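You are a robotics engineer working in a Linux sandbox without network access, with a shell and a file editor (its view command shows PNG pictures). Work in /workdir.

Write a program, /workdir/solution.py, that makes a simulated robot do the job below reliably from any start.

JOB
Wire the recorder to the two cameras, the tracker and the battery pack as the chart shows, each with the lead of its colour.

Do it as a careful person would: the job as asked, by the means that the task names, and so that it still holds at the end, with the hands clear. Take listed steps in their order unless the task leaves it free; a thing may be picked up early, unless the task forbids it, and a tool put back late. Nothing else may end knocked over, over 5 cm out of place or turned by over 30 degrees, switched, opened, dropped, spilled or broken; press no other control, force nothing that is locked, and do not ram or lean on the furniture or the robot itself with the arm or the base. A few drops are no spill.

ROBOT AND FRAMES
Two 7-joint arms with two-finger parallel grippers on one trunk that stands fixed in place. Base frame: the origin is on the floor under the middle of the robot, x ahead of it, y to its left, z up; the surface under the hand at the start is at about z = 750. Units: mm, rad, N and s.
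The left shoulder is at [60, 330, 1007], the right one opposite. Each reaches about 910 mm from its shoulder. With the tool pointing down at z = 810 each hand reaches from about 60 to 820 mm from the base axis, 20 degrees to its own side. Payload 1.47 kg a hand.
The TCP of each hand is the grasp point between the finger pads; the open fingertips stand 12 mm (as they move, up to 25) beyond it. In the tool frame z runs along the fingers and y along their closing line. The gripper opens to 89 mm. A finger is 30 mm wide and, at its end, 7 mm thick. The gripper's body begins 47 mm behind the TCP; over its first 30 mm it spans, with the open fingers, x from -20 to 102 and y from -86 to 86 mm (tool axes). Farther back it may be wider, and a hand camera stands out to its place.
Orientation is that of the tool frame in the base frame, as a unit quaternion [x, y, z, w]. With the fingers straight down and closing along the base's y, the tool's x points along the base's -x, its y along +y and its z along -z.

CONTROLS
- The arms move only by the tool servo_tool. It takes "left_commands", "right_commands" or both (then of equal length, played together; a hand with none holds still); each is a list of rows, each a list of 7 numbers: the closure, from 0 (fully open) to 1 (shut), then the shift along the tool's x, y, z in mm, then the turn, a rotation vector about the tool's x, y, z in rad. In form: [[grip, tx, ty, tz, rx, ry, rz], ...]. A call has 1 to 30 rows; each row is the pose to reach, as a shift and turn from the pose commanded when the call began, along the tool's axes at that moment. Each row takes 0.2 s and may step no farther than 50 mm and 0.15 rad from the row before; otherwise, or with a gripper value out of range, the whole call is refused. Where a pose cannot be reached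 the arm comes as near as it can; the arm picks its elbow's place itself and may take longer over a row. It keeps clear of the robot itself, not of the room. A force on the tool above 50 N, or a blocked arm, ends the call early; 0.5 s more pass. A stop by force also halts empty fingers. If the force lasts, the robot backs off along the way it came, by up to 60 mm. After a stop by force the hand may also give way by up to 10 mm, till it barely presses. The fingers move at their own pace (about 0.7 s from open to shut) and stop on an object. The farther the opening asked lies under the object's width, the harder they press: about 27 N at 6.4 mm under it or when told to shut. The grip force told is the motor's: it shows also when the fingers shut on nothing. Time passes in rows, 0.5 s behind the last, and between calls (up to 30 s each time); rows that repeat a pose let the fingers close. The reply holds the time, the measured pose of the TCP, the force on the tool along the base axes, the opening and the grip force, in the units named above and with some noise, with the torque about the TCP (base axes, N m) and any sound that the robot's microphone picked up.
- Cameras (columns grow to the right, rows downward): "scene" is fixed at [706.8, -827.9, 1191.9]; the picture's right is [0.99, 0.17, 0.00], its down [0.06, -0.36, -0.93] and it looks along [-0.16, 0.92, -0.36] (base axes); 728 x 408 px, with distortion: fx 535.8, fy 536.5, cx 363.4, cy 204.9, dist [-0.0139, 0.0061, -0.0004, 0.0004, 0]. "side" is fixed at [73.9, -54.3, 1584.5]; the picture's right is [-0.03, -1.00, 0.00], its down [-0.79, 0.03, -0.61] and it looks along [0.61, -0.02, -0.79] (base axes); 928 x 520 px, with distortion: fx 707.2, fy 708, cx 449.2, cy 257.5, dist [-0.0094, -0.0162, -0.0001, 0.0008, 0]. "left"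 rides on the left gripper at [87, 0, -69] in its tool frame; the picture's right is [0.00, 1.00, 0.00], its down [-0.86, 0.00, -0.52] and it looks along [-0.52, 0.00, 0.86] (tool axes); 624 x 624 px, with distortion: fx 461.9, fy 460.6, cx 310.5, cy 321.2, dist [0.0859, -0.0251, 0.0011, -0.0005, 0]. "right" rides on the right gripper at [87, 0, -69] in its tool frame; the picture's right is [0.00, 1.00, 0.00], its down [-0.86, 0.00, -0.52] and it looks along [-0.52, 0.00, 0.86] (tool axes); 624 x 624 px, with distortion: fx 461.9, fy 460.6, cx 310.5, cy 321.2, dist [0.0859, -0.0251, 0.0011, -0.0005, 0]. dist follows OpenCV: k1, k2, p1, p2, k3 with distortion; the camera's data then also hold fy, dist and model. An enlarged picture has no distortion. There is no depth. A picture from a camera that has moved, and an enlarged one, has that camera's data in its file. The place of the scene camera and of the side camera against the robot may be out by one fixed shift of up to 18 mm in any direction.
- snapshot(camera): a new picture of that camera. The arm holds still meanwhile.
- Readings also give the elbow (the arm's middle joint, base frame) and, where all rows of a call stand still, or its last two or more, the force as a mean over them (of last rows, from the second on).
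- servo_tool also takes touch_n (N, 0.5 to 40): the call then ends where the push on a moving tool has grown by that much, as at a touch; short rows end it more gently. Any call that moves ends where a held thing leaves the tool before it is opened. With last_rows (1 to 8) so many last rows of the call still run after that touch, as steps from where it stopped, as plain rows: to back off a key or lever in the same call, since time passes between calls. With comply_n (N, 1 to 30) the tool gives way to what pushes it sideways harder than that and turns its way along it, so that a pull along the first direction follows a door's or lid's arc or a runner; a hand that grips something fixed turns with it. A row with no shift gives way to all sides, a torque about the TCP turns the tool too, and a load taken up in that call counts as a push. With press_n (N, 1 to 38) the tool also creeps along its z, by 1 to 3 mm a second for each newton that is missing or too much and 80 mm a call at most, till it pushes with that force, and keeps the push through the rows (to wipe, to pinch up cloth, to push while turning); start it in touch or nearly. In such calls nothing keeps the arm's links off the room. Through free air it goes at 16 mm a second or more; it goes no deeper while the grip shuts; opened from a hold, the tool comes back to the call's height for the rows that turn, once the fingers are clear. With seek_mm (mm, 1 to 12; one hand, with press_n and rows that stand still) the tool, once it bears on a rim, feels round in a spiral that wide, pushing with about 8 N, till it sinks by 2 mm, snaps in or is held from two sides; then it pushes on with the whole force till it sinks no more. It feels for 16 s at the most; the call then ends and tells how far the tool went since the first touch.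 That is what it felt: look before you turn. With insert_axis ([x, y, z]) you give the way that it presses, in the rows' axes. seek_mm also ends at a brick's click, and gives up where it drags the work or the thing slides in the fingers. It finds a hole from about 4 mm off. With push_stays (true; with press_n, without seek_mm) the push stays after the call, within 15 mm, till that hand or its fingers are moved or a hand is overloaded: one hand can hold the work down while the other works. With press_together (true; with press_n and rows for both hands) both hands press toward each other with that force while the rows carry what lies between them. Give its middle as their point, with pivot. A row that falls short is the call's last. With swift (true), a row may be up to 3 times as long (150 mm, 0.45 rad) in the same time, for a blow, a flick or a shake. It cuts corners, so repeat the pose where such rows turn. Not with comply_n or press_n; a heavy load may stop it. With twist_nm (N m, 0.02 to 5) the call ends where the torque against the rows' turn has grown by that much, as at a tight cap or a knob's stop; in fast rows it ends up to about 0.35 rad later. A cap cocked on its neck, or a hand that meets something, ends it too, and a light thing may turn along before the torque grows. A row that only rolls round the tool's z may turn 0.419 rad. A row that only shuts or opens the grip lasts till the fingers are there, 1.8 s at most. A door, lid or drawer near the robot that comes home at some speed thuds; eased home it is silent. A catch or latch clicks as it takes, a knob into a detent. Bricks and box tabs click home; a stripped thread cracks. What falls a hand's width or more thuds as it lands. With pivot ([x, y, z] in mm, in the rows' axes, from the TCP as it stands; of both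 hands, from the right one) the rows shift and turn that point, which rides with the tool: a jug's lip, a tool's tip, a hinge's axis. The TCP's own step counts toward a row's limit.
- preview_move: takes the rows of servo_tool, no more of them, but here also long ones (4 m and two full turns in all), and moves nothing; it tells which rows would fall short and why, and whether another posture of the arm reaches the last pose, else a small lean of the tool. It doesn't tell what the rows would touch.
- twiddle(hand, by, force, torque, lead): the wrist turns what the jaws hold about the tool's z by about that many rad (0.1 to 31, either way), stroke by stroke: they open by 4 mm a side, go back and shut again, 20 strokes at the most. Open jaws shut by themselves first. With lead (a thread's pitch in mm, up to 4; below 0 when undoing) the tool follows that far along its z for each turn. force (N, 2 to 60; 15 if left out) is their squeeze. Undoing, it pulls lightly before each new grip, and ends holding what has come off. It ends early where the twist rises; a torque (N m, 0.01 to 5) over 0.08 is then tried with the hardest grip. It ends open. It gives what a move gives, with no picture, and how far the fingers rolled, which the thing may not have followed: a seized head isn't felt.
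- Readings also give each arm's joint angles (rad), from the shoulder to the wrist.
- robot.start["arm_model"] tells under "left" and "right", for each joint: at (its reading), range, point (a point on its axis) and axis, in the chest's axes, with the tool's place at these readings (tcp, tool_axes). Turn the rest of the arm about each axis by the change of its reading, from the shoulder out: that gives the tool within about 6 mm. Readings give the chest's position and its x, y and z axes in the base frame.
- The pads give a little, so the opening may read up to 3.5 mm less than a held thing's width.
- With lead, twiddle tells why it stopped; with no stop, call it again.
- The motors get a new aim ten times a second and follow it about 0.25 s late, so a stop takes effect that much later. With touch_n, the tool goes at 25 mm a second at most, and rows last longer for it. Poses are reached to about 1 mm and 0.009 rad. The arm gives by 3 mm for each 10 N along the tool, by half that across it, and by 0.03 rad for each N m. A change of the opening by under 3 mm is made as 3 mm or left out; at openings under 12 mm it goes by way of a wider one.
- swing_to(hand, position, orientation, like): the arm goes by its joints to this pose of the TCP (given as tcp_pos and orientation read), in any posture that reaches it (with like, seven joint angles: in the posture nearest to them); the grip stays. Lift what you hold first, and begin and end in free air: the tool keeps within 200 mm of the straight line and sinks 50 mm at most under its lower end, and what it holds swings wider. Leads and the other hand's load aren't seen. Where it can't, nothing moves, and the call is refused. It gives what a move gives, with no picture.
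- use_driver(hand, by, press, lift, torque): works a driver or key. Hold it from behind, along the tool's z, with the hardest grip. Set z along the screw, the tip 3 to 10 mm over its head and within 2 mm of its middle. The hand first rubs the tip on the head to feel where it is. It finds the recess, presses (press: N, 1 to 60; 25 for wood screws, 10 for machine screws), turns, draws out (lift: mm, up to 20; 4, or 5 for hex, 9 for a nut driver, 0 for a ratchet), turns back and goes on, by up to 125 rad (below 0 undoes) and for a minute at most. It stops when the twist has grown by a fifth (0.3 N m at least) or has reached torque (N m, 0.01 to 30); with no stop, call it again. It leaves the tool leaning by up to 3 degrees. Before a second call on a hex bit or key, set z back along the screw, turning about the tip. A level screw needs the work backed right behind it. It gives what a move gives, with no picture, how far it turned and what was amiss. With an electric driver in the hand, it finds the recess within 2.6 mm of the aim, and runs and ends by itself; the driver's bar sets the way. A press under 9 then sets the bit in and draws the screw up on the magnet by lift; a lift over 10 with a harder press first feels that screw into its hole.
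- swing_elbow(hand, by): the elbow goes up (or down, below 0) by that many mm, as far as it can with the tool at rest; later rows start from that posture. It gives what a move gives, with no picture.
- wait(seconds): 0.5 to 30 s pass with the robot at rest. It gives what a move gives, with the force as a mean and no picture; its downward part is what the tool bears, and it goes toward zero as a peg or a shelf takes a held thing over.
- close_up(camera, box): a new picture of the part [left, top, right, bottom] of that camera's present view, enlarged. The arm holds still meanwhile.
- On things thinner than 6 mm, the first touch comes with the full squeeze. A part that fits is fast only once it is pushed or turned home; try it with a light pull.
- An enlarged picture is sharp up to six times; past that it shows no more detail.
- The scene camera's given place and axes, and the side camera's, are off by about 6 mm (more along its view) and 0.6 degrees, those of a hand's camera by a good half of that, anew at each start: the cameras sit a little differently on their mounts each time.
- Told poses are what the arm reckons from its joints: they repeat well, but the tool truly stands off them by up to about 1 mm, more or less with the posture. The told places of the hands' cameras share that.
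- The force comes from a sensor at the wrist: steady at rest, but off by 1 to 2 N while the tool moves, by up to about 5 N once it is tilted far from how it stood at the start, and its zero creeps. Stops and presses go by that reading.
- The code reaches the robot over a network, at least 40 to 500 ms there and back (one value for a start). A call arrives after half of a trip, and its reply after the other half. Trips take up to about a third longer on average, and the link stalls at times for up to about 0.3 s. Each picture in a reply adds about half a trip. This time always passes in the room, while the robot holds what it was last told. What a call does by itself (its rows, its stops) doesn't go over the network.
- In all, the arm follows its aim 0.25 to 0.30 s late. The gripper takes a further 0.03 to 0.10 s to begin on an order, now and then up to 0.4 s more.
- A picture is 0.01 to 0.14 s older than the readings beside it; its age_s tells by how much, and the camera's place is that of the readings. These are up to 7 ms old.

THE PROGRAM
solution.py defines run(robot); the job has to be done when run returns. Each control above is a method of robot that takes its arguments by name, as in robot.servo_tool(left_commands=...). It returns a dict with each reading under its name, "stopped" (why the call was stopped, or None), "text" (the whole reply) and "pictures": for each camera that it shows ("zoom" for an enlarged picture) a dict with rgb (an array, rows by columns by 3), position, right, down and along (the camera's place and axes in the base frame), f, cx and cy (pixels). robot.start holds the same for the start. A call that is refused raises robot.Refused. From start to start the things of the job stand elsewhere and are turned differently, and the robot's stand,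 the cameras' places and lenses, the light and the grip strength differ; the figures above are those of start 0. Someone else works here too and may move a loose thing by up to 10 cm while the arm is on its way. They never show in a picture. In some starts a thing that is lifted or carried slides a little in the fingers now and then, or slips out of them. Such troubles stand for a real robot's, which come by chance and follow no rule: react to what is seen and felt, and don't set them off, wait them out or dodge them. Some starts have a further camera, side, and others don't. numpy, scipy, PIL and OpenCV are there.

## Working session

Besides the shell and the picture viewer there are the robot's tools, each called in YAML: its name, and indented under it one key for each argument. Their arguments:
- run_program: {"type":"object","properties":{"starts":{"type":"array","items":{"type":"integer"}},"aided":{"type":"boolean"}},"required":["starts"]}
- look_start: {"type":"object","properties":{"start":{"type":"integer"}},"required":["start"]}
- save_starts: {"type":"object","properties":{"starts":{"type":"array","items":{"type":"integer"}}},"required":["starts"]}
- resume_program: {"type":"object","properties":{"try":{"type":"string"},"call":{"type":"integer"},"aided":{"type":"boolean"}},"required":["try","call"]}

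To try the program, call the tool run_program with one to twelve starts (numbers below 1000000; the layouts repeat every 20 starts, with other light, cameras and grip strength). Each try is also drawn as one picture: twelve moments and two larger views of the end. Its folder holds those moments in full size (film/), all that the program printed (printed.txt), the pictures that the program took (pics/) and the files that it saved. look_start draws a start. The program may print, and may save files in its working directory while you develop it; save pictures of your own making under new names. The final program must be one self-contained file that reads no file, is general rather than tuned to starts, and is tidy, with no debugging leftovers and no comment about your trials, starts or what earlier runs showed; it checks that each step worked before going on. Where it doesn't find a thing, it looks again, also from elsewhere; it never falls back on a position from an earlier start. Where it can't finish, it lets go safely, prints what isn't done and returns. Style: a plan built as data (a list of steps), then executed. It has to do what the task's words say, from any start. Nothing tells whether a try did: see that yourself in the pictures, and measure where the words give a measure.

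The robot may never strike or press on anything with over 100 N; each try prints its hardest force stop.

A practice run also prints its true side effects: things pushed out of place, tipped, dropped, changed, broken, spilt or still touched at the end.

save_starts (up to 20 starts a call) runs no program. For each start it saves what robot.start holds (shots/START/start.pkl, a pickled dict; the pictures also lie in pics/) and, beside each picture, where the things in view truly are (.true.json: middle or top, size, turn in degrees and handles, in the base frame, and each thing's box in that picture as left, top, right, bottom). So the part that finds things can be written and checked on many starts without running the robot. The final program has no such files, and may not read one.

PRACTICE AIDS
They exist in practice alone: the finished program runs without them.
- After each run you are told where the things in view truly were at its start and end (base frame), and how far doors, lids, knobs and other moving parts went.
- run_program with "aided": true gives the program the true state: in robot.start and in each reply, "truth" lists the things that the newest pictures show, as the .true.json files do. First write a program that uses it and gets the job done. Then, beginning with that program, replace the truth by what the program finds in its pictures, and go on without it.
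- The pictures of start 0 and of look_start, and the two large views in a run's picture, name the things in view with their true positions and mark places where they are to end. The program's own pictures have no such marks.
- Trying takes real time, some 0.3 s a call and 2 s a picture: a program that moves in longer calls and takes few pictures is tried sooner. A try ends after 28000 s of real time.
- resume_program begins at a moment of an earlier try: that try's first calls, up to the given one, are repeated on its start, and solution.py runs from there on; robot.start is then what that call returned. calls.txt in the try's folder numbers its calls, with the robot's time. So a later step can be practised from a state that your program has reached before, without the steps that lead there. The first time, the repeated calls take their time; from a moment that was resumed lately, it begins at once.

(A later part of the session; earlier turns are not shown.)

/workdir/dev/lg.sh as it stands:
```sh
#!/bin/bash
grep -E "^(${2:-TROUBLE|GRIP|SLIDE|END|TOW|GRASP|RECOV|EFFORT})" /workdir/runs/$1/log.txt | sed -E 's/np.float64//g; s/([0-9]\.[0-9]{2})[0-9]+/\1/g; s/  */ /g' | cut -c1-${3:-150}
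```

run_program:
  starts: [41,47,49,51,55,58,42,54]
  aided: true

```text
start 41: the program ran to its end; ended at 675 s after 451 calls; force stops 0; side effects: none; picture: runs/025_start41/film.png
truly, at the start (base frame, mm): yellow lead middle [680.0, 30.0, 753.0]; yellow plug middle [821.0, -100.0, 757.0], turned -137.0 degrees; yellow plug middle [537.0, 158.0, 757.0], turned 46.0 degrees; red lead middle [618.0, -48.0, 752.0]; red plug middle [484.0, 87.0, 755.0], turned 45.0 degrees; red plug middle [751.0, -183.0, 755.0], turned -135.0 degrees; blue lead middle [743.0, 16.0, 752.0]; blue plug middle [878.0, -119.0, 755.0], turned -135.0 degrees; blue plug middle [609.0, 150.0, 755.0], turned 45.0 degrees; green lead middle [740.0, -53.0, 753.0]; green plug middle [591.0, 61.0, 756.0], turned 54.0 degrees; green plug middle [884.0, -176.0, 756.0], turned -128.0 degrees
truly, at the end (base frame, mm): yellow lead middle [385.0, -116.0, 767.0]; yellow plug middle [507.0, -101.0, 786.0], turned -45.0 degrees; yellow plug middle [391.0, 16.0, 786.0], turned -45.0 degrees; red lead middle [528.0, -259.0, 767.0]; red plug middle [534.0, -131.0, 786.0], turned -45.0 degrees; red plug middle [646.0, -245.0, 786.0], turned -45.0 degrees; blue lead middle [444.0, -175.0, 767.0]; blue plug middle [562.0, -159.0, 786.0], turned -45.0 degrees; blue plug middle [449.0, -47.0, 786.0], turned -45.0 degrees; green lead middle [586.0, -318.0, 768.0]; green plug middle [591.0, -187.0, 786.0], turned -45.0 degrees; green plug middle [708.0, -304.0, 786.0], turned -45.0 degrees; shipping label middle [877.0, -340.0, 825.0], turned -45.0 degrees; camera box middle [785.0, -439.0, 771.0], turned -41.0 degrees; label feeder middle [895.0, -321.0, 787.0], turned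 -45.0 degrees; return carton left bottom flap middle [905.0, -594.0, 759.0], turned to 0.0 degrees (shut 90.0, open 0.0)
truly, parts that move: return carton left bottom flap turns from 90 (shut) to 0 (open) degrees: 0 at the start, 0 to 0 on the way, 0 at the end; return carton left wall turns from 90 (shut) to 0 (open) degrees: 2 at the start, 2 to 2 on the way, 2 at the end
All four leads are plugged in.
real 562 calls 451

start 47: the program ran to its end; ended at 900 s after 491 calls; force stops 0; side effects: none; picture: runs/025_start47/film.png
truly, at the start (base frame, mm): yellow lead middle [706.0, 14.0, 753.0]; yellow plug middle [851.0, -112.0, 757.0], turned -131.0 degrees; yellow plug middle [561.0, 140.0, 757.0], turned 49.0 degrees; red lead middle [588.0, -32.0, 753.0]; red plug middle [471.0, 117.0, 755.0], turned 39.0 degrees; red plug middle [708.0, -177.0, 755.0], turned -140.0 degrees; blue lead middle [745.0, 29.0, 752.0]; blue plug middle [886.0, -98.0, 755.0], turned -132.0 degrees; blue plug middle [604.0, 156.0, 755.0], turned 48.0 degrees; green lead middle [647.0, -96.0, 753.0]; green plug middle [500.0, 20.0, 756.0], turned 56.0 degrees; green plug middle [791.0, -219.0, 756.0], turned -130.0 degrees; camera box middle [785.0, -439.0, 771.0], turned -41.0 degrees; shipping label middle [877.0, -340.0, 825.0], turned -45.0 degrees; wiring chart middle [789.0, 178.0, 883.0], turned -49.0 degrees; label feeder middle [895.0, -321.0, 787.0], turned -45.0 degrees
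truly, at the end (base frame, mm): yellow lead middle [385.0, -116.0, 767.0]; yellow plug middle [507.0, -101.0, 786.0], turned -45.0 degrees; yellow plug middle [391.0, 16.0, 786.0], turned -45.0 degrees; red lead middle [527.0, -259.0, 768.0]; red plug middle [534.0, -131.0, 786.0], turned -45.0 degrees; red plug middle [646.0, -245.0, 785.0], turned -45.0 degrees; blue lead middle [443.0, -174.0, 768.0]; blue plug middle [562.0, -159.0, 786.0], turned -45.0 degrees; blue plug middle [448.0, -47.0, 786.0], turned -45.0 degrees; green lead middle [586.0, -317.0, 767.0]; green plug middle [591.0, -187.0, 786.0], turned -45.0 degrees; green plug middle [708.0, -304.0, 786.0], turned -45.0 degrees; shipping label middle [877.0, -340.0, 825.0], turned -45.0 degrees; camera box middle [785.0, -439.0, 771.0], turned -41.0 degrees; label feeder middle [895.0, -321.0, 787.0], turned -45.0 degrees; return carton left bottom flap middle [905.0, -594.0, 759.0], turned to 0.0 degrees (shut 90.0, open 0.0)
truly, parts that move: return carton left bottom flap turns from 90 (shut) to 0 (open) degrees: 0 at the start, 0 to 0 on the way, 0 at the end; return carton left wall turns from 90 (shut) to 0 (open) degrees: 2 at the start, 2 to 2 on the way, 2 at the end
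All four leads are plugged in.
real 639 calls 491

start 49: the program ran to its end; ended at 802 s after 568 calls; force stops 0; side effects: none; picture: runs/025_start49/film.png
truly, at the start (base frame, mm): yellow lead middle [639.0, 25.0, 753.0]; yellow plug middle [787.0, -89.0, 757.0], turned -122.0 degrees; yellow plug middle [497.0, 150.0, 757.0], turned 53.0 degrees; red lead middle [613.0, -93.0, 752.0]; red plug middle [473.0, 36.0, 755.0], turned 47.0 degrees; red plug middle [753.0, -221.0, 755.0], turned -133.0 degrees; blue lead middle [749.0, 3.0, 752.0]; blue plug middle [889.0, -126.0, 755.0], turned -133.0 degrees; blue plug middle [610.0, 132.0, 755.0], turned 47.0 degrees; green lead middle [722.0, -67.0, 753.0]; green plug middle [586.0, 61.0, 757.0], turned 46.0 degrees; green plug middle [852.0, -204.0, 756.0], turned -136.0 degrees
truly, at the end (base frame, mm): yellow lead middle [384.0, -115.0, 766.0]; yellow plug middle [507.0, -101.0, 785.0], turned -45.0 degrees; yellow plug middle [390.0, 16.0, 785.0], turned -45.0 degrees; red lead middle [531.0, -260.0, 765.0]; red plug middle [534.0, -131.0, 786.0], turned -45.0 degrees; red plug middle [646.0, -245.0, 786.0], turned -45.0 degrees; blue lead middle [444.0, -174.0, 765.0]; blue plug middle [562.0, -159.0, 786.0], turned -45.0 degrees; blue plug middle [448.0, -47.0, 785.0], turned -45.0 degrees; green lead middle [591.0, -318.0, 764.0]; green plug middle [591.0, -187.0, 785.0], turned -45.0 degrees; green plug middle [707.0, -304.0, 786.0], turned -45.0 degrees; shipping label middle [877.0, -340.0, 825.0], turned -45.0 degrees; camera box middle [785.0, -439.0, 771.0], turned -41.0 degrees; label feeder middle [895.0, -321.0, 787.0], turned -45.0 degrees; return carton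 left wall middle [969.0, -530.0, 759.0], turned to 2.0 degrees (shut 90.0, open 0.0)
truly, parts that move: return carton left bottom flap turns from 90 (shut) to 0 (open) degrees: 0 at the start, 0 to 0 on the way, 0 at the end; return carton left wall turns from 90 (shut) to 0 (open) degrees: 2 at the start, 2 to 2 on the way, 2 at the end
Planning anew: the red plug slipped out of the right hand.
All four leads are plugged in.
real 672 calls 568

start 51: the program ran to its end; ended at 940 s after 573 calls; force stops 0; side effects: none; picture: runs/025_start51/film.png
truly, at the start (base frame, mm): yellow lead middle [686.0, 79.0, 753.0]; yellow plug middle [839.0, -36.0, 757.0], turned -131.0 degrees; yellow plug middle [532.0, 194.0, 757.0], turned 51.0 degrees; red lead middle [585.0, -25.0, 752.0]; red plug middle [460.0, 118.0, 755.0], turned 41.0 degrees; red plug middle [710.0, -168.0, 755.0], turned -139.0 degrees; blue lead middle [768.0, -7.0, 753.0]; blue plug middle [882.0, -153.0, 755.0], turned -137.0 degrees; blue plug middle [634.0, 107.0, 755.0], turned 69.0 degrees; green lead middle [676.0, -24.0, 752.0]; green plug middle [541.0, 111.0, 756.0], turned 45.0 degrees; green plug middle [811.0, -159.0, 756.0], turned -135.0 degrees
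truly, at the end (base frame, mm): yellow lead middle [385.0, -116.0, 766.0]; yellow plug middle [507.0, -101.0, 786.0], turned -45.0 degrees; yellow plug middle [391.0, 16.0, 785.0], turned -45.0 degrees; red lead middle [528.0, -259.0, 766.0]; red plug middle [534.0, -131.0, 786.0], turned -45.0 degrees; red plug middle [646.0, -245.0, 786.0], turned -45.0 degrees; blue lead middle [448.0, -175.0, 764.0]; blue plug middle [562.0, -159.0, 785.0], turned -45.0 degrees; blue plug middle [448.0, -47.0, 785.0], turned -45.0 degrees; green lead middle [586.0, -318.0, 767.0]; green plug middle [591.0, -187.0, 785.0], turned -45.0 degrees; green plug middle [707.0, -304.0, 787.0], turned -45.0 degrees; shipping label middle [877.0, -340.0, 825.0], turned -45.0 degrees; camera box middle [785.0, -439.0, 771.0], turned -41.0 degrees; label feeder middle [895.0, -321.0, 787.0], turned -45.0 degrees; return carton left wall middle [969.0, -530.0, 759.0], turned to 2.0 degrees (shut 90.0, open 0.0)
truly, parts that move: return carton left bottom flap turns from 90 (shut) to 0 (open) degrees: 0 at the start, 0 to 0 on the way, 0 at the end; return carton left wall turns from 90 (shut) to 0 (open) degrees: 2 at the start, 2 to 2 on the way, 2 at the end; return carton left top flap turns from 90 (shut) to 0 (open) degrees: 0 at the start, 0 to 0 on the way, 0 at the end
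Planning anew: a hand did not get where it was sent.
All four leads are plugged in.
real 735 calls 573

start 55: the program ran to its end; ended at 729 s after 453 calls; force stops 0; side effects: none; picture: runs/025_start55/film.png
truly, at the start (base frame, mm): yellow lead middle [664.0, 31.0, 753.0]; yellow plug middle [791.0, -113.0, 757.0], turned -139.0 degrees; yellow plug middle [539.0, 176.0, 757.0], turned 41.0 degrees; red lead middle [595.0, -39.0, 752.0]; red plug middle [471.0, 105.0, 755.0], turned 41.0 degrees; red plug middle [719.0, -183.0, 755.0], turned -139.0 degrees; blue lead middle [768.0, -5.0, 752.0]; blue plug middle [895.0, -147.0, 755.0], turned -138.0 degrees; blue plug middle [642.0, 136.0, 755.0], turned 42.0 degrees; green lead middle [714.0, -62.0, 752.0]; green plug middle [565.0, 58.0, 756.0], turned 52.0 degrees; green plug middle [864.0, -180.0, 756.0], turned -128.0 degrees
truly, at the end (base frame, mm): yellow lead middle [385.0, -115.0, 766.0]; yellow plug middle [507.0, -101.0, 785.0], turned -45.0 degrees; yellow plug middle [391.0, 16.0, 786.0], turned -45.0 degrees; red lead middle [528.0, -259.0, 767.0]; red plug middle [534.0, -131.0, 786.0], turned -45.0 degrees; red plug middle [647.0, -245.0, 786.0], turned -45.0 degrees; blue lead middle [443.0, -174.0, 769.0]; blue plug middle [562.0, -159.0, 786.0], turned -45.0 degrees; blue plug middle [448.0, -47.0, 786.0], turned -45.0 degrees; green lead middle [586.0, -317.0, 769.0]; green plug middle [591.0, -187.0, 786.0], turned -45.0 degrees; green plug middle [707.0, -304.0, 787.0], turned -45.0 degrees; shipping label middle [877.0, -340.0, 825.0], turned -45.0 degrees; camera box middle [785.0, -439.0, 771.0], turned -41.0 degrees; label feeder middle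 [895.0, -321.0, 787.0], turned -45.0 degrees; return carton left bottom flap middle [905.0, -594.0, 759.0], turned to 0.0 degrees (shut 90.0, open 0.0)
truly, parts that move: return carton left bottom flap turns from 90 (shut) to 0 (open) degrees: 0 at the start, 0 to 0 on the way, 0 at the end; return carton left wall turns from 90 (shut) to 0 (open) degrees: 2 at the start, 2 to 2 on the way, 2 at the end
All four leads are plugged in.
real 566 calls 453

start 58: the program ran to its end; ended at 783 s after 536 calls; force stops 0; side effects: none; picture: runs/025_start58/film.png
truly, at the start (base frame, mm): yellow lead middle [667.0, 59.0, 753.0]; yellow plug middle [792.0, -88.0, 757.0], turned -140.0 degrees; yellow plug middle [543.0, 206.0, 757.0], turned 40.0 degrees; red lead middle [633.0, -62.0, 752.0]; red plug middle [504.0, 76.0, 755.0], turned 39.0 degrees; red plug middle [762.0, -198.0, 755.0], turned -138.0 degrees; blue lead middle [792.0, -46.0, 752.0]; blue plug middle [911.0, -194.0, 755.0], turned -141.0 degrees; blue plug middle [672.0, 101.0, 755.0], turned 39.0 degrees; green lead middle [600.0, -3.0, 754.0]; green plug middle [499.0, 152.0, 756.0], turned 36.0 degrees; green plug middle [704.0, -156.0, 757.0], turned -142.0 degrees; wiring chart middle [844.0, 110.0, 883.0], turned -43.0 degrees
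truly, at the end (base frame, mm): yellow lead middle [385.0, -116.0, 767.0]; yellow plug middle [507.0, -101.0, 786.0], turned -45.0 degrees; yellow plug middle [391.0, 16.0, 786.0], turned -45.0 degrees; red lead middle [528.0, -259.0, 767.0]; red plug middle [534.0, -131.0, 786.0], turned -45.0 degrees; red plug middle [646.0, -245.0, 785.0], turned -45.0 degrees; blue lead middle [442.0, -174.0, 769.0]; blue plug middle [562.0, -159.0, 786.0], turned -45.0 degrees; blue plug middle [448.0, -47.0, 786.0], turned -45.0 degrees; green lead middle [587.0, -318.0, 769.0]; green plug middle [591.0, -187.0, 785.0], turned -45.0 degrees; green plug middle [707.0, -304.0, 786.0], turned -45.0 degrees; shipping label middle [877.0, -340.0, 825.0], turned -45.0 degrees; camera box middle [785.0, -439.0, 771.0], turned -41.0 degrees; label feeder middle [895.0, -321.0, 787.0], turned -45.0 degrees; return carton left wall middle [969.0, -530.0, 759.0], turned to 2.0 degrees (shut 90.0, open 0.0)
truly, parts that move: return carton left wall turns from 90 (shut) to 0 (open) degrees: 2 at the start, 2 to 2 on the way, 2 at the end
Planning anew: there is no room to put the green plug down.
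All four leads are plugged in.
real 648 calls 536

start 42: the program ran to its end; ended at 832 s after 469 calls; force stops 0; side effects: none; picture: runs/025_start42/film.png
truly, at the start (base frame, mm): yellow lead middle [732.0, 20.0, 753.0]; yellow plug middle [884.0, -90.0, 757.0], turned -116.0 degrees; yellow plug middle [601.0, 158.0, 757.0], turned 42.0 degrees; red lead middle [678.0, -114.0, 752.0]; red plug middle [557.0, 31.0, 755.0], turned 40.0 degrees; red plug middle [803.0, -253.0, 755.0], turned -135.0 degrees; blue lead middle [763.0, -44.0, 754.0]; blue plug middle [887.0, -185.0, 755.0], turned -131.0 degrees; blue plug middle [660.0, 113.0, 755.0], turned 31.0 degrees; green lead middle [655.0, -36.0, 752.0]; green plug middle [525.0, 99.0, 756.0], turned 48.0 degrees; green plug middle [763.0, -190.0, 756.0], turned -151.0 degrees
truly, at the end (base frame, mm): yellow lead middle [385.0, -116.0, 766.0]; yellow plug middle [507.0, -101.0, 786.0], turned -45.0 degrees; yellow plug middle [390.0, 16.0, 785.0], turned -45.0 degrees; red lead middle [528.0, -259.0, 766.0]; red plug middle [534.0, -130.0, 786.0], turned -45.0 degrees; red plug middle [646.0, -245.0, 785.0], turned -45.0 degrees; blue lead middle [443.0, -175.0, 765.0]; blue plug middle [562.0, -159.0, 785.0], turned -45.0 degrees; blue plug middle [448.0, -47.0, 784.0], turned -45.0 degrees; green lead middle [586.0, -318.0, 768.0]; green plug middle [591.0, -187.0, 785.0], turned -45.0 degrees; green plug middle [708.0, -304.0, 786.0], turned -45.0 degrees; shipping label middle [877.0, -340.0, 825.0], turned -45.0 degrees; camera box middle [785.0, -439.0, 771.0], turned -41.0 degrees; label feeder middle [895.0, -321.0, 787.0], turned -45.0 degrees; return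 carton left wall middle [969.0, -530.0, 759.0], turned to 2.0 degrees (shut 90.0, open 0.0)
truly, parts that move: return carton left bottom flap turns from 90 (shut) to 0 (open) degrees: 0 at the start, 0 to 0 on the way, 0 at the end; return carton left wall turns from 90 (shut) to 0 (open) degrees: 2 at the start, 2 to 2 on the way, 2 at the end
All four leads are plugged in.
real 613 calls 469

start 54: the program ran to its end; ended at 859 s after 454 calls; force stops 0; side effects: none; picture: runs/025_start54/film.png
truly, at the start (base frame, mm): yellow lead middle [638.0, 35.0, 753.0]; yellow plug middle [781.0, -94.0, 757.0], turned -132.0 degrees; yellow plug middle [496.0, 164.0, 757.0], turned 48.0 degrees; red lead middle [554.0, -43.0, 752.0]; red plug middle [420.0, 93.0, 755.0], turned 45.0 degrees; red plug middle [687.0, -178.0, 755.0], turned -135.0 degrees; blue lead middle [695.0, 72.0, 752.0]; blue plug middle [839.0, -53.0, 755.0], turned -131.0 degrees; blue plug middle [553.0, 197.0, 755.0], turned 49.0 degrees; green lead middle [621.0, -19.0, 752.0]; green plug middle [475.0, 103.0, 756.0], turned 50.0 degrees; green plug middle [767.0, -142.0, 756.0], turned -130.0 degrees
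truly, at the end (base frame, mm): yellow lead middle [384.0, -115.0, 766.0]; yellow plug middle [507.0, -101.0, 785.0], turned -45.0 degrees; yellow plug middle [391.0, 16.0, 786.0], turned -45.0 degrees; red lead middle [527.0, -259.0, 769.0]; red plug middle [534.0, -131.0, 786.0], turned -45.0 degrees; red plug middle [646.0, -245.0, 786.0], turned -45.0 degrees; blue lead middle [443.0, -175.0, 768.0]; blue plug middle [563.0, -159.0, 786.0], turned -45.0 degrees; blue plug middle [449.0, -47.0, 786.0], turned -45.0 degrees; green lead middle [587.0, -318.0, 767.0]; green plug middle [591.0, -187.0, 786.0], turned -45.0 degrees; green plug middle [708.0, -304.0, 786.0], turned -45.0 degrees; shipping label middle [877.0, -340.0, 825.0], turned -45.0 degrees; camera box middle [785.0, -439.0, 771.0], turned -41.0 degrees; label feeder middle [895.0, -321.0, 787.0], turned -45.0 degrees; return carton left bottom flap middle [905.0, -594.0, 759.0], turned to 0.0 degrees (shut 90.0, open 0.0)
truly, parts that move: return carton left bottom flap turns from 90 (shut) to 0 (open) degrees: 0 at the start, 0 to 0 on the way, 0 at the end; return carton left wall turns from 90 (shut) to 0 (open) degrees: 2 at the start, 2 to 2 on the way, 2 at the end
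All four leads are plugged in.
real 618 calls 454
```

```bash
cd /workdir; cat > dev/ctx.sh <<'EOF'
#!/bin/bash
# ctx.sh RUN PATTERN BEFORE AFTER [WIDTH]
grep -vE '^PUSH|shift<push_in|^     T $|rest<look_from|look_from<.*camera|look_in_hand<' /workdir/runs/$1/log.txt | sed -E 's/np.float64//g; s/([0-9]\.[0-9]{1})[0-9]+/\1/g; s/  */ /g; s/ q\[[^]]*\] e\[[^]]*\]//g; s/try_move<(move<)?//' | grep -E -m${6:-1} -B$3 -A$4 "$2" | cut -c1-${5:-200}
EOF
chmod +x dev/ctx.sh; head -1 runs/025_start41/log.txt; for r in runs/025_*; do echo $r fails $(grep -c '^END False' $r/log.txt) tows $(grep -c '^TOW' $r/log.txt) drags $(grep -c '^DRAG' $r/log.txt) $(grep -E 'heard' $r/log.txt | grep -v snap | sed -E 's/.*\|\|//' | sort | uniq -c); done; dev/ctx.sh 025_start49 TROUBLE 8 22; echo; dev/ctx.sh 025_start51 TROUBLE 22 12 260
```

```text
CWD /workdir/runs/025_start41
runs/025_start41 fails 0 tows 8 drags 0
runs/025_start42 fails 1 tows 4 drags 1
runs/025_start47 fails 0 tows 4 drags 2
runs/025_start49 fails 6 tows 8 drags 1
runs/025_start51 fails 2 tows 8 drags 1
runs/025_start54 fails 0 tows 4 drags 1
runs/025_start55 fails 1 tows 6 drags 0
runs/025_start58 fails 1 tows 6 drags 0
GRASP [282.6 114.5 27.2 ] [162.7 -0. 4. ] 25 -3.5
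308s 189 jaws<close_on<pick | R [288.6 112.8 136.5] [162.7 -0.4 -0.2] F[-0.1 0.1 0.4] w24.8/0
308s 190 close_on | R [285.7 121.6 107.9] [162.8 0.3 3.7] F[0.1 0.2 2.1] w24.8/0
312s 191 close_on<pick {'touch_n': 5} | R [282.6 113.1 29.7] [162.7 -0.1 4.4] F[-0.1 -0.3 0.1] w24.8/0
313s 192 close_on<pick {'touch_n': 5} | R [283.0 116.2 33.9] [162.7 -0.1 4.4] F[-0.2 -0.1 0.0] w24.8/0
314s 193 close_on<pick {'touch_n': 5} | R [283.1 115.8 29.0] [162.7 0.2 3.7] F[-0.1 -0.1 0.3] w24.8/0
315s 194 jaws<close_on<pick | R [283.1 115.5 29.0] [162.7 0.2 3.7] F[-0.1 -0.6 0.2] w14.4/23
317s 195 pick | R [284.5 119.4 102.3] [162.7 0.2 3.7] F[0.1 -0.2 -0.2] w0.0/19 || stopped in row 4 (right hand): the held thing left the tool; the commanded pose is now the measured one
TROUBLE the red plug slipped out of the right hand
318s 196 rest<clear_hands<recover {'seconds': 0.5} | L [-11.9 193.3 211.3] [164.8 0.1 -0.1] F[0.2 -0.6 0.2] w16.8/23 | R [284.6 119.4 102.5] [162.7 0.2 3.7] F[0.0 -0.4 0.1] w0.0/19
319s 197 jaws<let_go<clear_hands | R [284.6 119.4 102.5] [162.7 0.2 3.7] F[0.0 -0.3 0.0] w9.9/0
320s 198 shift<let_go<clear_hands | R [286.0 123.8 176.8] [162.7 0.1 3.6] F[-0.2 -0.1 -0.2] w9.9/0
323s 199 park<clear_hands | R [469.4 -48.2 242.3] [-170.0 0.2 0.2] F[-0.1 -0.1 0.1] w9.9/0
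EFFORT {'red': (28.0), 'green': (16.6), 'yellow': (20.9)}
STEP take its other plug
327s 200 let_hang | L [89.9 192.7 441.7] [179.6 -9.4 -4.0] F[0.8 0.5 -0.4] w16.8/23
330s 201 let_hang | L [250.6 116.1 441.9] [176.8 -39.3 -9.0] F[0.6 0.2 0.0] w16.8/23
332s 202 let_hang | L [249.9 115.5 352.1] [178.7 -24.5 -5.1] F[0.6 -0.1 0.2] w16.8/23
TOW [306. 115. 0.] [286. 115. 0.] 180
336s 203 take_second | L [-3.9 114.9 212.0] [180.0 0.0 -0.1] F[1.1 -0.4 0.3] w16.8/23
337s 204 take_second | L [-23.1 116.2 211.6] [180.0 0.1 0.0] F[1.1 -0.4 0.1] w16.8/23
338s 205 jaws<look_at_plug<take_second | R [470.9 -49.1 242.4] [-170.2 0.2 0.2] F[0.1 -0.1 0.3] w34.9/0
340s 206 look_from<look_at_plug | R [285.5 115.5 136.3] [-179.7 -0.0 0.0] F[-0.2 0.1 0.1] w34.9/0
 T y [-20.6 157.3 7.0] 188 t90; r [-29.8 115.6 190.0] 180 t93; r [278.5 114.2 5.0] 359 t90; g [106.0 158.0 7.0] 183 t89
SEEN red USB-C False [278.1 114.0 5. ] -0.6 0.0
343s 209 look_from<look_at_plug | R [281.4 114.7 136.3] [179.2 0.0 -0.1] F[-0.2 -0.4 0.2] w34.9/0
SEEN red USB-C False [278.2 113.9 5. ] -0.5 0.0
GRASP [274.2 114.0 25.9 ] [179.4 -0. 0. ] 20 -5.7
346s 212 jaws<close_on<pick | R [281.3 114.8 136.3] [179.4 0.0 -0.1] F[-0.2 -0.2 0.2] w20.0/0
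346s 213 close_on | R [275.1 115.3 104.8] [179.4 -0.1 -0.2] F[0.1 -0.1 0.7] w20.0/0
350s 214 close_on<pick {'touch_n': 5} | R [274.0 113.9 30.1] [179.4 -0.3 0.4] F[-0.1 -0.3 0.4] w20.0/0

SEEN red USB-C False [283.3 110.0 5. ] -22.4 0.0
GRASP [280.2 113.0 27.2 ] [157.5 -0. 4. ] 25 -2.8
137s 68 jaws<close_on<pick | R [285.7 108.4 137.8] [157.4 0.1 0.1] F[-0.1 0.1 0.0] w24.4/0
138s 69 close_on | R [282.8 118.0 105.6] [157.4 -0.2 3.6] F[-0.1 -0.1 -0.1] w24.4/0
143s 70 close_on<pick {'touch_n': 5} | R [280.0 111.9 34.2] [157.4 0.1 3.9] F[0.0 -0.1 0.2] w24.4/0
144s 71 close_on<pick {'touch_n': 5} | R [280.0 112.0 28.9] [157.4 0.1 3.9] F[0.1 -0.1 0.1] w24.4/0
146s 72 jaws<close_on<pick | R [280.1 111.9 29.0] [157.4 0.1 4.1] F[-0.2 -0.1 0.3] w14.4/28
147s 73 pick | R [282.8 117.0 103.0] [157.4 -0.2 4.6] F[0.1 -0.1 -0.4] w14.4/28
 T r [-14.2 220.3 187.0] 160 t90; r [285.6 114.2 81.0] 337 t87
GRIP right USB-C 14.4 [-20.1 -0. -21.5] -0.4 0.1 [180. 0.1 4.1 ]
STEP carry it over the rail
150s 75 carry | L [-23.3 189.6 222.1] [161.2 -0.4 0.3] F[0.2 0.4 -0.3] w17.0/28 | R [270.6 89.6 222.3] [161.5 0.1 -0.1] F[0.2 -0.2 -0.7] w14.4/28
153s 76 carry | L [64.8 -69.9 221.3] [179.7 0.1 -0.3] F[0.4 0.1 0.1] w17.0/28 | R [373.4 -70.8 222.4] [179.7 -0.0 -0.3] F[-0.2 0.1 0.0] w14.1/28
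157s 77 carry | L [99.9 -70.1 163.2] [89.9 -0.0 0.0] F[0.4 0.0 0.5] w17.8/28 | R [339.8 -71.6 162.7] [-90.2 0.2 -0.1] F[0.1 -0.2 0.1] w14.1/28
158s 78 carry | L [207.5 -57.5 115.1] [89.9 0.1 8.1] F[0.5 -0.5 -0.1] w17.8/28 | R [444.5 -60.8 122.2] [-90.2 0.0 0.1] F[0.2 -0.2 -0.1] w14.1/28
STEP plug it into the recorder CAM A socket
159s 79 find_socket | L [208.2 -53.9 96.5] [89.5 0.2 8.7] F[0.5 0.1 0.1] w17.0/28
 T r [204.3 -46.3 68.0] 90 t90; r [444.0 -56.9 98.0] 90 t90
SLIDE left [-1.5 -0.4 -0.6 -1.3 0.1] 0.1 
162s 81 find_socket | L [208.0 -42.5 60.7] [90.0 0.2 8.1] F[0.4 -0.1 0.2] w17.0/28
END False False [205.5 3.3 37.1] [-4.2 1.9 4. ]
180s 99 find_socket | L [206.0 -56.4 61.0] [88.7 -1.2 4.2] F[0.4 0.0 0.2] w17.0/28
TROUBLE a hand did not get where it was sent
182s 100 rest<clear_hands<recover {'seconds': 0.5} | L [206.0 -56.4 60.9] [88.7 -1.0 4.2] F[0.5 0.1 0.1] w17.0/28 | R [444.5 -60.7 122.2] [-90.2 0.0 0.1] F[0.1 0.1 0.0] w14.1/28
184s 101 rise<lay_down | L [195.7 -55.6 202.0] [88.8 -1.4 4.3] F[0.7 0.1 -0.3] w17.0/28
185s 102 rise<lay_down | R [444.3 -61.1 202.1] [-90.3 -0.0 0.0] F[0.2 -0.1 -0.4] w14.1/28
189s 103 lay_down | L [-20.4 115.3 202.0] [180.0 -0.1 -0.0] F[0.6 -0.3 0.3] w17.0/28 | R [334.7 114.3 203.3] [179.8 -2.3 -4.8] F[0.1 0.1 -0.2] w14.1/28
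190s 104 put_down | L [0.1 114.5 98.6] [179.8 -0.1 0.1] F[0.5 -0.2 -0.3] w17.0/28
192s 105 put_down | L [0.6 115.7 48.5] [179.9 0.2 -0.2] F[1.0 0.1 0.6] w17.0/28
194s 106 put_down<lay_down {'touch_n': 4} | L [0.4 115.2 32.9] [180.0 -0.3 -0.2] F[3.0 0.3 1.7] w17.0/28 || stopped in row 6 (left hand): the force on the tool changed by as much as was asked; the commanded pose now lies on the row's line, as far along as the 
195s 107 jaws<let_go<put_down | L [-0.6 115.4 32.1] [180.0 0.1 0.0] F[0.8 0.0 0.1] w25.9/0
197s 108 shift<let_go<put_down | L [-0.1 116.3 107.7] [180.0 0.1 0.0] F[0.8 0.1 0.3] w25.9/0
199s 109 put_down | R [314.9 115.0 98.9] [180.0 0.2 -0.2] F[-0.2 0.8 0.0] w14.1/27
200s 110 put_down | R [315.2 113.3 48.1] [180.0 -0.0 0.4] F[0.3 0.0 0.3] w14.1/28
202s 111 put_down<lay_down {'touch_n': 4} | R [314.7 113.8 29.2] [179.5 -0.1 -0.3] F[0.1 0.4 0.6] w14.1/28 || stopped in row 5 (right hand): the force on the tool changed by as much as was asked; the commanded pose now lies on the row's line, as far along as t
```

```bash
cd /workdir && dev/ctx.sh 025_start58 TROUBLE 26 24 200
```

```text
133s 76 put_down | R [256.8 115.9 47.2] [151.0 0.4 -0.1] F[0.4 -0.1 0.1] w13.3/28
135s 77 put_down<take {'touch_n': 4} | R [256.7 116.7 26.9] [151.0 -0.1 -0.1] F[0.4 0.4 -0.1] w13.3/28
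136s 78 jaws<let_go<put_down | R [256.8 116.7 27.1] [151.0 -0.2 0.3] F[0.1 0.1 -0.1] w22.1/0
137s 79 shift<let_go<put_down | R [256.5 116.4 101.0] [151.0 -0.2 0.3] F[-0.1 -0.1 -0.3] w22.1/0
138s 80 jaws<look_at_plug<take | R [256.9 116.6 101.5] [151.0 -0.2 0.1] F[0.4 0.0 -0.1] w34.8/0
139s 81 look_from<look_at_plug | R [261.8 112.7 135.6] [151.0 -0.2 0.1] F[0.5 -0.1 -0.1] w34.8/0
 T r [36.7 111.4 5.0] 174 t90; g [258.0 114.9 7.0] 335 t90
SEEN green barrel False [258.5 113.6 6.5 ] -24.4 0.0
GRASP [253.9 117.9 25.9 ] [155.5 -0. 0. ] 20 -2.0
142s 84 jaws<close_on<pick | R [261.8 112.9 136.0] [151.0 -0.2 0.1] F[0.4 0.0 -0.3] w20.0/0
143s 85 close_on | R [254.6 117.7 103.5] [155.4 0.3 -0.2] F[0.4 -0.1 -0.1] w20.0/0
148s 86 close_on<pick {'touch_n': 5} | R [254.3 116.3 30.8] [155.4 -0.2 0.0] F[0.1 -0.2 -0.3] w20.0/0
149s 87 close_on<pick {'touch_n': 5} | R [254.7 116.8 27.6] [155.4 -0.2 0.0] F[0.1 0.1 -0.1] w20.0/0
150s 88 jaws<close_on<pick | R [254.7 116.8 27.6] [155.4 -0.2 0.0] F[-0.1 -0.2 -0.2] w13.3/28
151s 89 pick | R [255.2 116.7 102.2] [155.4 -0.2 0.0] F[0.3 0.0 -0.6] w13.3/28
 T g [-35.4 227.3 190.0] 159 t91; g [259.4 114.9 81.0] 335 t90
GRIP right barrel 13.3 [-19.7 0. -19.9] 0.5 0.1 [180. -0.1 0.0]
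STEP carry it over the rail
154s 91 carry | L [-46.1 199.4 220.8] [159.5 -0.2 0.1] F[0.0 -0.3 -0.1] w12.7/28 | R [243.6 89.0 221.7] [159.0 0.3 0.0] F[0.5 -0.2 -0.2] w13.3/28
157s 92 carry | L [64.3 -70.4 219.9] [179.5 0.0 -0.4] F[-0.1 0.7 -0.2] w13.3/28 | R [375.0 -70.8 221.3] [179.7 -0.2 -0.1] F[0.1 -0.1 -0.3] w13.3/28
161s 93 carry | L [99.1 -70.6 161.5] [89.8 -0.2 0.1] F[-0.3 -0.0 -0.2] w12.7/28 | R [340.0 -71.2 160.8] [-90.0 0.3 0.0] F[0.1 -0.2 -0.5] w13.3/28
163s 94 carry | L [281.6 -58.9 112.3] [89.6 -0.1 -12.1] F[-0.1 -0.0 -0.1] w12.7/28 | R [525.1 -62.6 120.9] [-90.1 -0.3 -0.0] F[-0.1 -0.0 -0.6] w13.3/28
STEP plug it into the recorder POWER socket
164s 95 find_socket | L [280.4 -54.8 91.6] [90.0 -0.1 -12.0] F[-0.4 0.3 -0.1] w12.7/28
 T g [284.9 -49.1 69.0] 90 t97; g [524.6 -58.3 99.0] 90 t90
SLIDE left [-1. -0.1 1.1 7.3 1.2] 0.0 taken
TROUBLE there is no room to put the green plug down
166s 97 rest<clear_hands<recover {'seconds': 0.5} | L [280.2 -54.9 91.3] [90.0 -0.1 -11.9] F[-0.2 0.2 -0.2] w12.7/28 | R [524.7 -63.0 120.6] [-90.1 -0.1 0.0] F[0.2 0.4 -0.9] w13.3/28
167s 98 rise<lay_down | L [269.5 -55.1 201.2] [90.0 0.0 -11.9] F[-0.0 0.1 -0.4] w12.7/27
169s 99 rise<lay_down | R [524.7 -62.6 201.0] [-90.1 -0.1 0.0] F[0.5 0.2 -0.4] w13.3/28
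173s 100 lay_down | L [-18.9 155.1 202.1] [179.6 0.1 -0.2] F[-0.1 0.1 -0.2] w13.3/28 | R [339.0 153.3 201.4] [178.6 -6.6 -13.5] F[0.2 -0.1 -0.4] w13.3/28
175s 101 put_down | L [-0.1 155.8 96.9] [179.7 -0.1 0.1] F[-0.3 0.3 -0.1] w13.3/28
176s 102 put_down | L [0.3 154.6 47.6] [179.7 -0.2 0.2] F[1.7 0.1 0.9] w13.3/28
178s 103 put_down<lay_down {'touch_n': 4} | L [1.3 155.0 31.9] [179.6 -0.3 -0.2] F[2.8 0.3 1.8] w13.3/28 || stopped in row 6 (left hand): the force on the tool changed by as much as was asked; the com
180s 104 jaws<let_go<put_down | L [-0.8 155.0 30.8] [-179.9 0.5 0.1] F[-0.2 0.1 -0.1] w22.1/0
181s 105 shift<let_go<put_down | L [-0.5 155.6 106.1] [-179.9 0.3 -0.0] F[-0.2 0.1 0.1] w22.1/0
RECOVERY FAILED there is no room to put the green plug down
189s 106 let_go_gently<recover {'touch_n': 4} | R [334.0 155.7 29.3] [178.9 -6.4 -13.3] F[-0.1 0.1 0.0] w12.7/28
190s 107 jaws<let_go<let_go_gently | L [-0.4 155.4 105.7] [-179.9 0.3 0.1] F[-0.1 0.1 0.0] w32.0/0
192s 108 shift<let_go<let_go_gently | L [0.3 155.3 180.7] [-179.9 0.3 0.1] F[-0.2 0.2 -0.1] w32.0/0
194s 109 park<let_go_gently | L [-140.7 40.9 260.7] [174.9 -0.3 -0.7] F[-0.2 0.2 -0.1] w32.0/0
194s 110 jaws<let_go<let_go_gently | R [334.2 155.6 30.3] [178.8 -6.3 -13.4] F[-0.2 0.8 1.8] w22.9/0
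196s 111 shift<let_go<let_go_gently | R [325.4 137.7 101.6] [178.8 -6.5 -13.4] F[0.1 0.1 -0.5] w22.9/0
197s 112 rise<park | R [325.8 137.9 131.1] [178.8 -6.5 -13.4] F[0.1 0.3 -0.5] w22.9/0
199s 113 park<let_go_gently | R [469.4 -52.1 240.7] [-170.3 0.0 -0.1] F[-0.0 0.3 -1.0] w22.9/0
STEP look over the table
200s 114 jaws<survey<execute | L [-140.3 40.9 260.8] [174.9 -0.1 -0.4] F[-0.1 0.1 -0.1] w88.9/0
204s 115 look_from<survey | L [90.6 12.1 237.8] [89.3 -31.2 0.2] F[-0.2 -0.2 -0.1] w88.9/0
 T g [-0.8 146.0 6.0] 220 t90; g [340.8 160.9 6.0] 358 t90
209s 118 look_from<survey | L [90.0 80.3 237.0] [-113.7 -30.9 -0.1] F[-0.1 0.4 -0.1] w88.9/0
211s 119 look_from<survey | L [90.7 90.6 237.2] [-90.1 -30.9 0.2] F[-0.1 0.6 0.0] w88.9/0
```

```bash
cd /workdir && grep -E -m1 -B40 'TROUBLE' runs/025_start51/log.txt | tail -22 | sed -E 's/  */ /g; s/ q\[[^]]*\] e\[[^]]*\]//g' | cut -c1-250; echo; dev/lg.sh 025_start49 'GRASP|GRIP|SLIDE|END|STEP plug' 110 | sed -n '/END False/,$p' | head -0; dev/lg.sh 025_start49 'GRIP|SLIDE|END|STEP plug' 110 | head -44
```

```text
PUSH [205.19 1.61 36.95] [ 0.43 -3.39 3.7 ]
170s 89 shift<push_in<find_socket | L [208.2 -27.2 63.2] [89.7 -0.1 8.1] F[1.0 -6.2 2.4] w17.0/28
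PUSH [205.3 2.17 37.06] [ 0.65 -6.15 2.2 ]
171s 90 shift<push_in<find_socket | L [208.6 -27.2 63.2] [89.6 -0.3 8.1] F[1.1 -7.9 2.2] w17.0/28
PUSH [205.72 2.19 36.98] [ 0.8 -7.85 2. ]
172s 91 shift<push_in<find_socket | L [208.5 -26.9 63.3] [89.3 -0.6 8.0] F[3.1 -10.7 0.1] w17.0/28
PUSH [205.71 2.37 36.94] [ 2.79 -10.67 -0.1 ]
173s 92 shift<push_in<find_socket | L [208.5 -26.5 63.4] [89.3 -0.7 8.1] F[0.4 -12.7 0.7] w17.0/28
PUSH [205.76 2.68 36.99] [ 0.04 -12.59 0.5 ]
174s 93 shift<push_in<find_socket | L [208.2 -26.2 63.5] [89.1 -0.9 8.1] F[1.5 -15.2 0.2] w17.0/28
PUSH [205.6 2.86 36.95] [ 1.18 -15.13 0. ]
175s 94 shift<push_in<find_socket | L [208.2 -26.1 63.6] [89.0 -1.2 8.0] F[0.0 -18.1 1.6] w17.0/28
PUSH [205.65 2.89 36.92] [ -0.3 -18.03 1.4 ]
176s 95 shift<push_in<find_socket | L [208.2 -25.8 63.8] [88.9 -1.5 8.0] F[-0.4 -20.7 0.2] w17.0/28
PUSH [205.72 3.07 36.99] [ -0.65 -20.65 0. ]
177s 96 shift<push_in<find_socket | L [208.2 -25.7 63.9] [88.8 -1.6 8.1] F[-0.5 -22.0 0.2] w17.0/28
PUSH [205.75 3.17 37.03] [ -0.78 -21.92 0. ]
178s 97 shift<push_in<find_socket | L [208.7 -26.3 62.9] [90.1 0.6 8.1] F[-3.9 1.9 4.2] w17.0/28
END False False [205.58 3.38 37.14] [-4.25 1.97 4. ]
179s 98 shift<push_in<find_socket | L [209.3 -26.9 62.4] [90.9 1.7 8.0] F[-1.8 12.9 2.7] w17.0/28
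180s 99 try_move<move<find_socket | L [206.0 -56.4 61.0] [88.7 -1.2 4.2] F[0.4 0.0 0.2] w17.0/28
TROUBLE a hand did not get where it was sent

GRIP left USB-C 14.0 [ 20.01 0. -20.86] -0.7 0.17 [0. 0.36 0.02]
GRIP right USB-A 16.8 [-19.5 -0. -20.29] -0.8 0.11 [180. -0.03 0.23]
STEP plug it into the camera B socket
SLIDE left [-0.98 -0.39 0.08 1.4 -0.11] 0.15 
END True True [84.88 7.08 34.86] [-0.92 2.62 -1.9 ]
STEP plug it into the recorder CAM B socket
SLIDE right [ 0.34 0.24 -0.16 -0.99 -0.17] 0.12 
END True True [244.84 9.33 35.41] [ 2.47 6.3 -4.3 ]
GRIP left USB-A 17.2 [ 20.22 0. -20.04] 0.0 0.11 [0. 0.1 0.05]
GRIP right USB-C 14.0 [-20.02 -0. -21.37] -0.8 0.11 [180. 0.04 -0.11]
STEP plug it into the recorder CAM A socket
SLIDE left [-0.42 -0.51 0.36 1.12 -0.22] 0.13 
END True True [204.94 8.9 35.71] [-0.64 2.19 2.6 ]
STEP plug it into the camera A socket
SLIDE right [ 0.35 0.2 0.09 0.72 -0.81] 0.11 
END False False [365.4 -1.36 36.6 ] [-0.35 0.35 -0.6 ]
END False False [365.49 -2.31 35.46] [-0.07 0.21 -0.2 ]
END False False [364.66 -1.16 35.9 ] [-0.64 -0.64 -4.4 ]
END False False [366.69 -3.03 34.74] [-0.21 -0.21 -0.5 ]
END True True [364.4 6.8 35.81] [ 3.67 6.23 -2.4 ]
GRIP left barrel 12.7 [ 19.44 0. -19.65] -1.0 0.13 [0. 0.11 0.04]
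GRIP right barrel 13.2 [-20.58 -0. -19.03] -1.7 0.15 [180. 0.15 -0.06]
STEP plug it into the recorder POWER socket
SLIDE left [-2.48 -0.42 -2.45 -5.51 -0.12] 0.12 taken
END True True [284.88 8.44 36.68] [-0.71 2.97 -0.1 ]
STEP plug it into the battery socket
SLIDE right [ 1.06 0.16 0. -0.13 -0.83] 0.1 
END True True [449.7 10.9 35.37] [ 3.18 6.86 -4.1 ]
GRIP left network 16.0 [ 19.38 -0. -17.6 ] -1.7 0.23 [-0. 0.23 -0.1 ]
GRIP right network 16.0 [-19.76 -0. -18.15] -1.1 0.16 [180. 0.09 0.13]
STEP plug it into the tracker socket
SLIDE left [-0.97 -0.39 -1.18 1.59 0.14] 0.15 
END True True [-0.73 13.39 35.97] [-1.13 3.11 0. ]
STEP plug it into the recorder NET socket
SLIDE right [-1. 0.08 -1.09 -4.34 1.49] 0.17 taken
END False False [165.24 -0.2 35.6 ] [0.21 0.07 0.2 ]
END False False [164.34 0.53 34.01] [0.28 0.42 0.1 ]
END True True [164.68 13.23 35.04] [ 0.92 5.16 -6.4 ]
```

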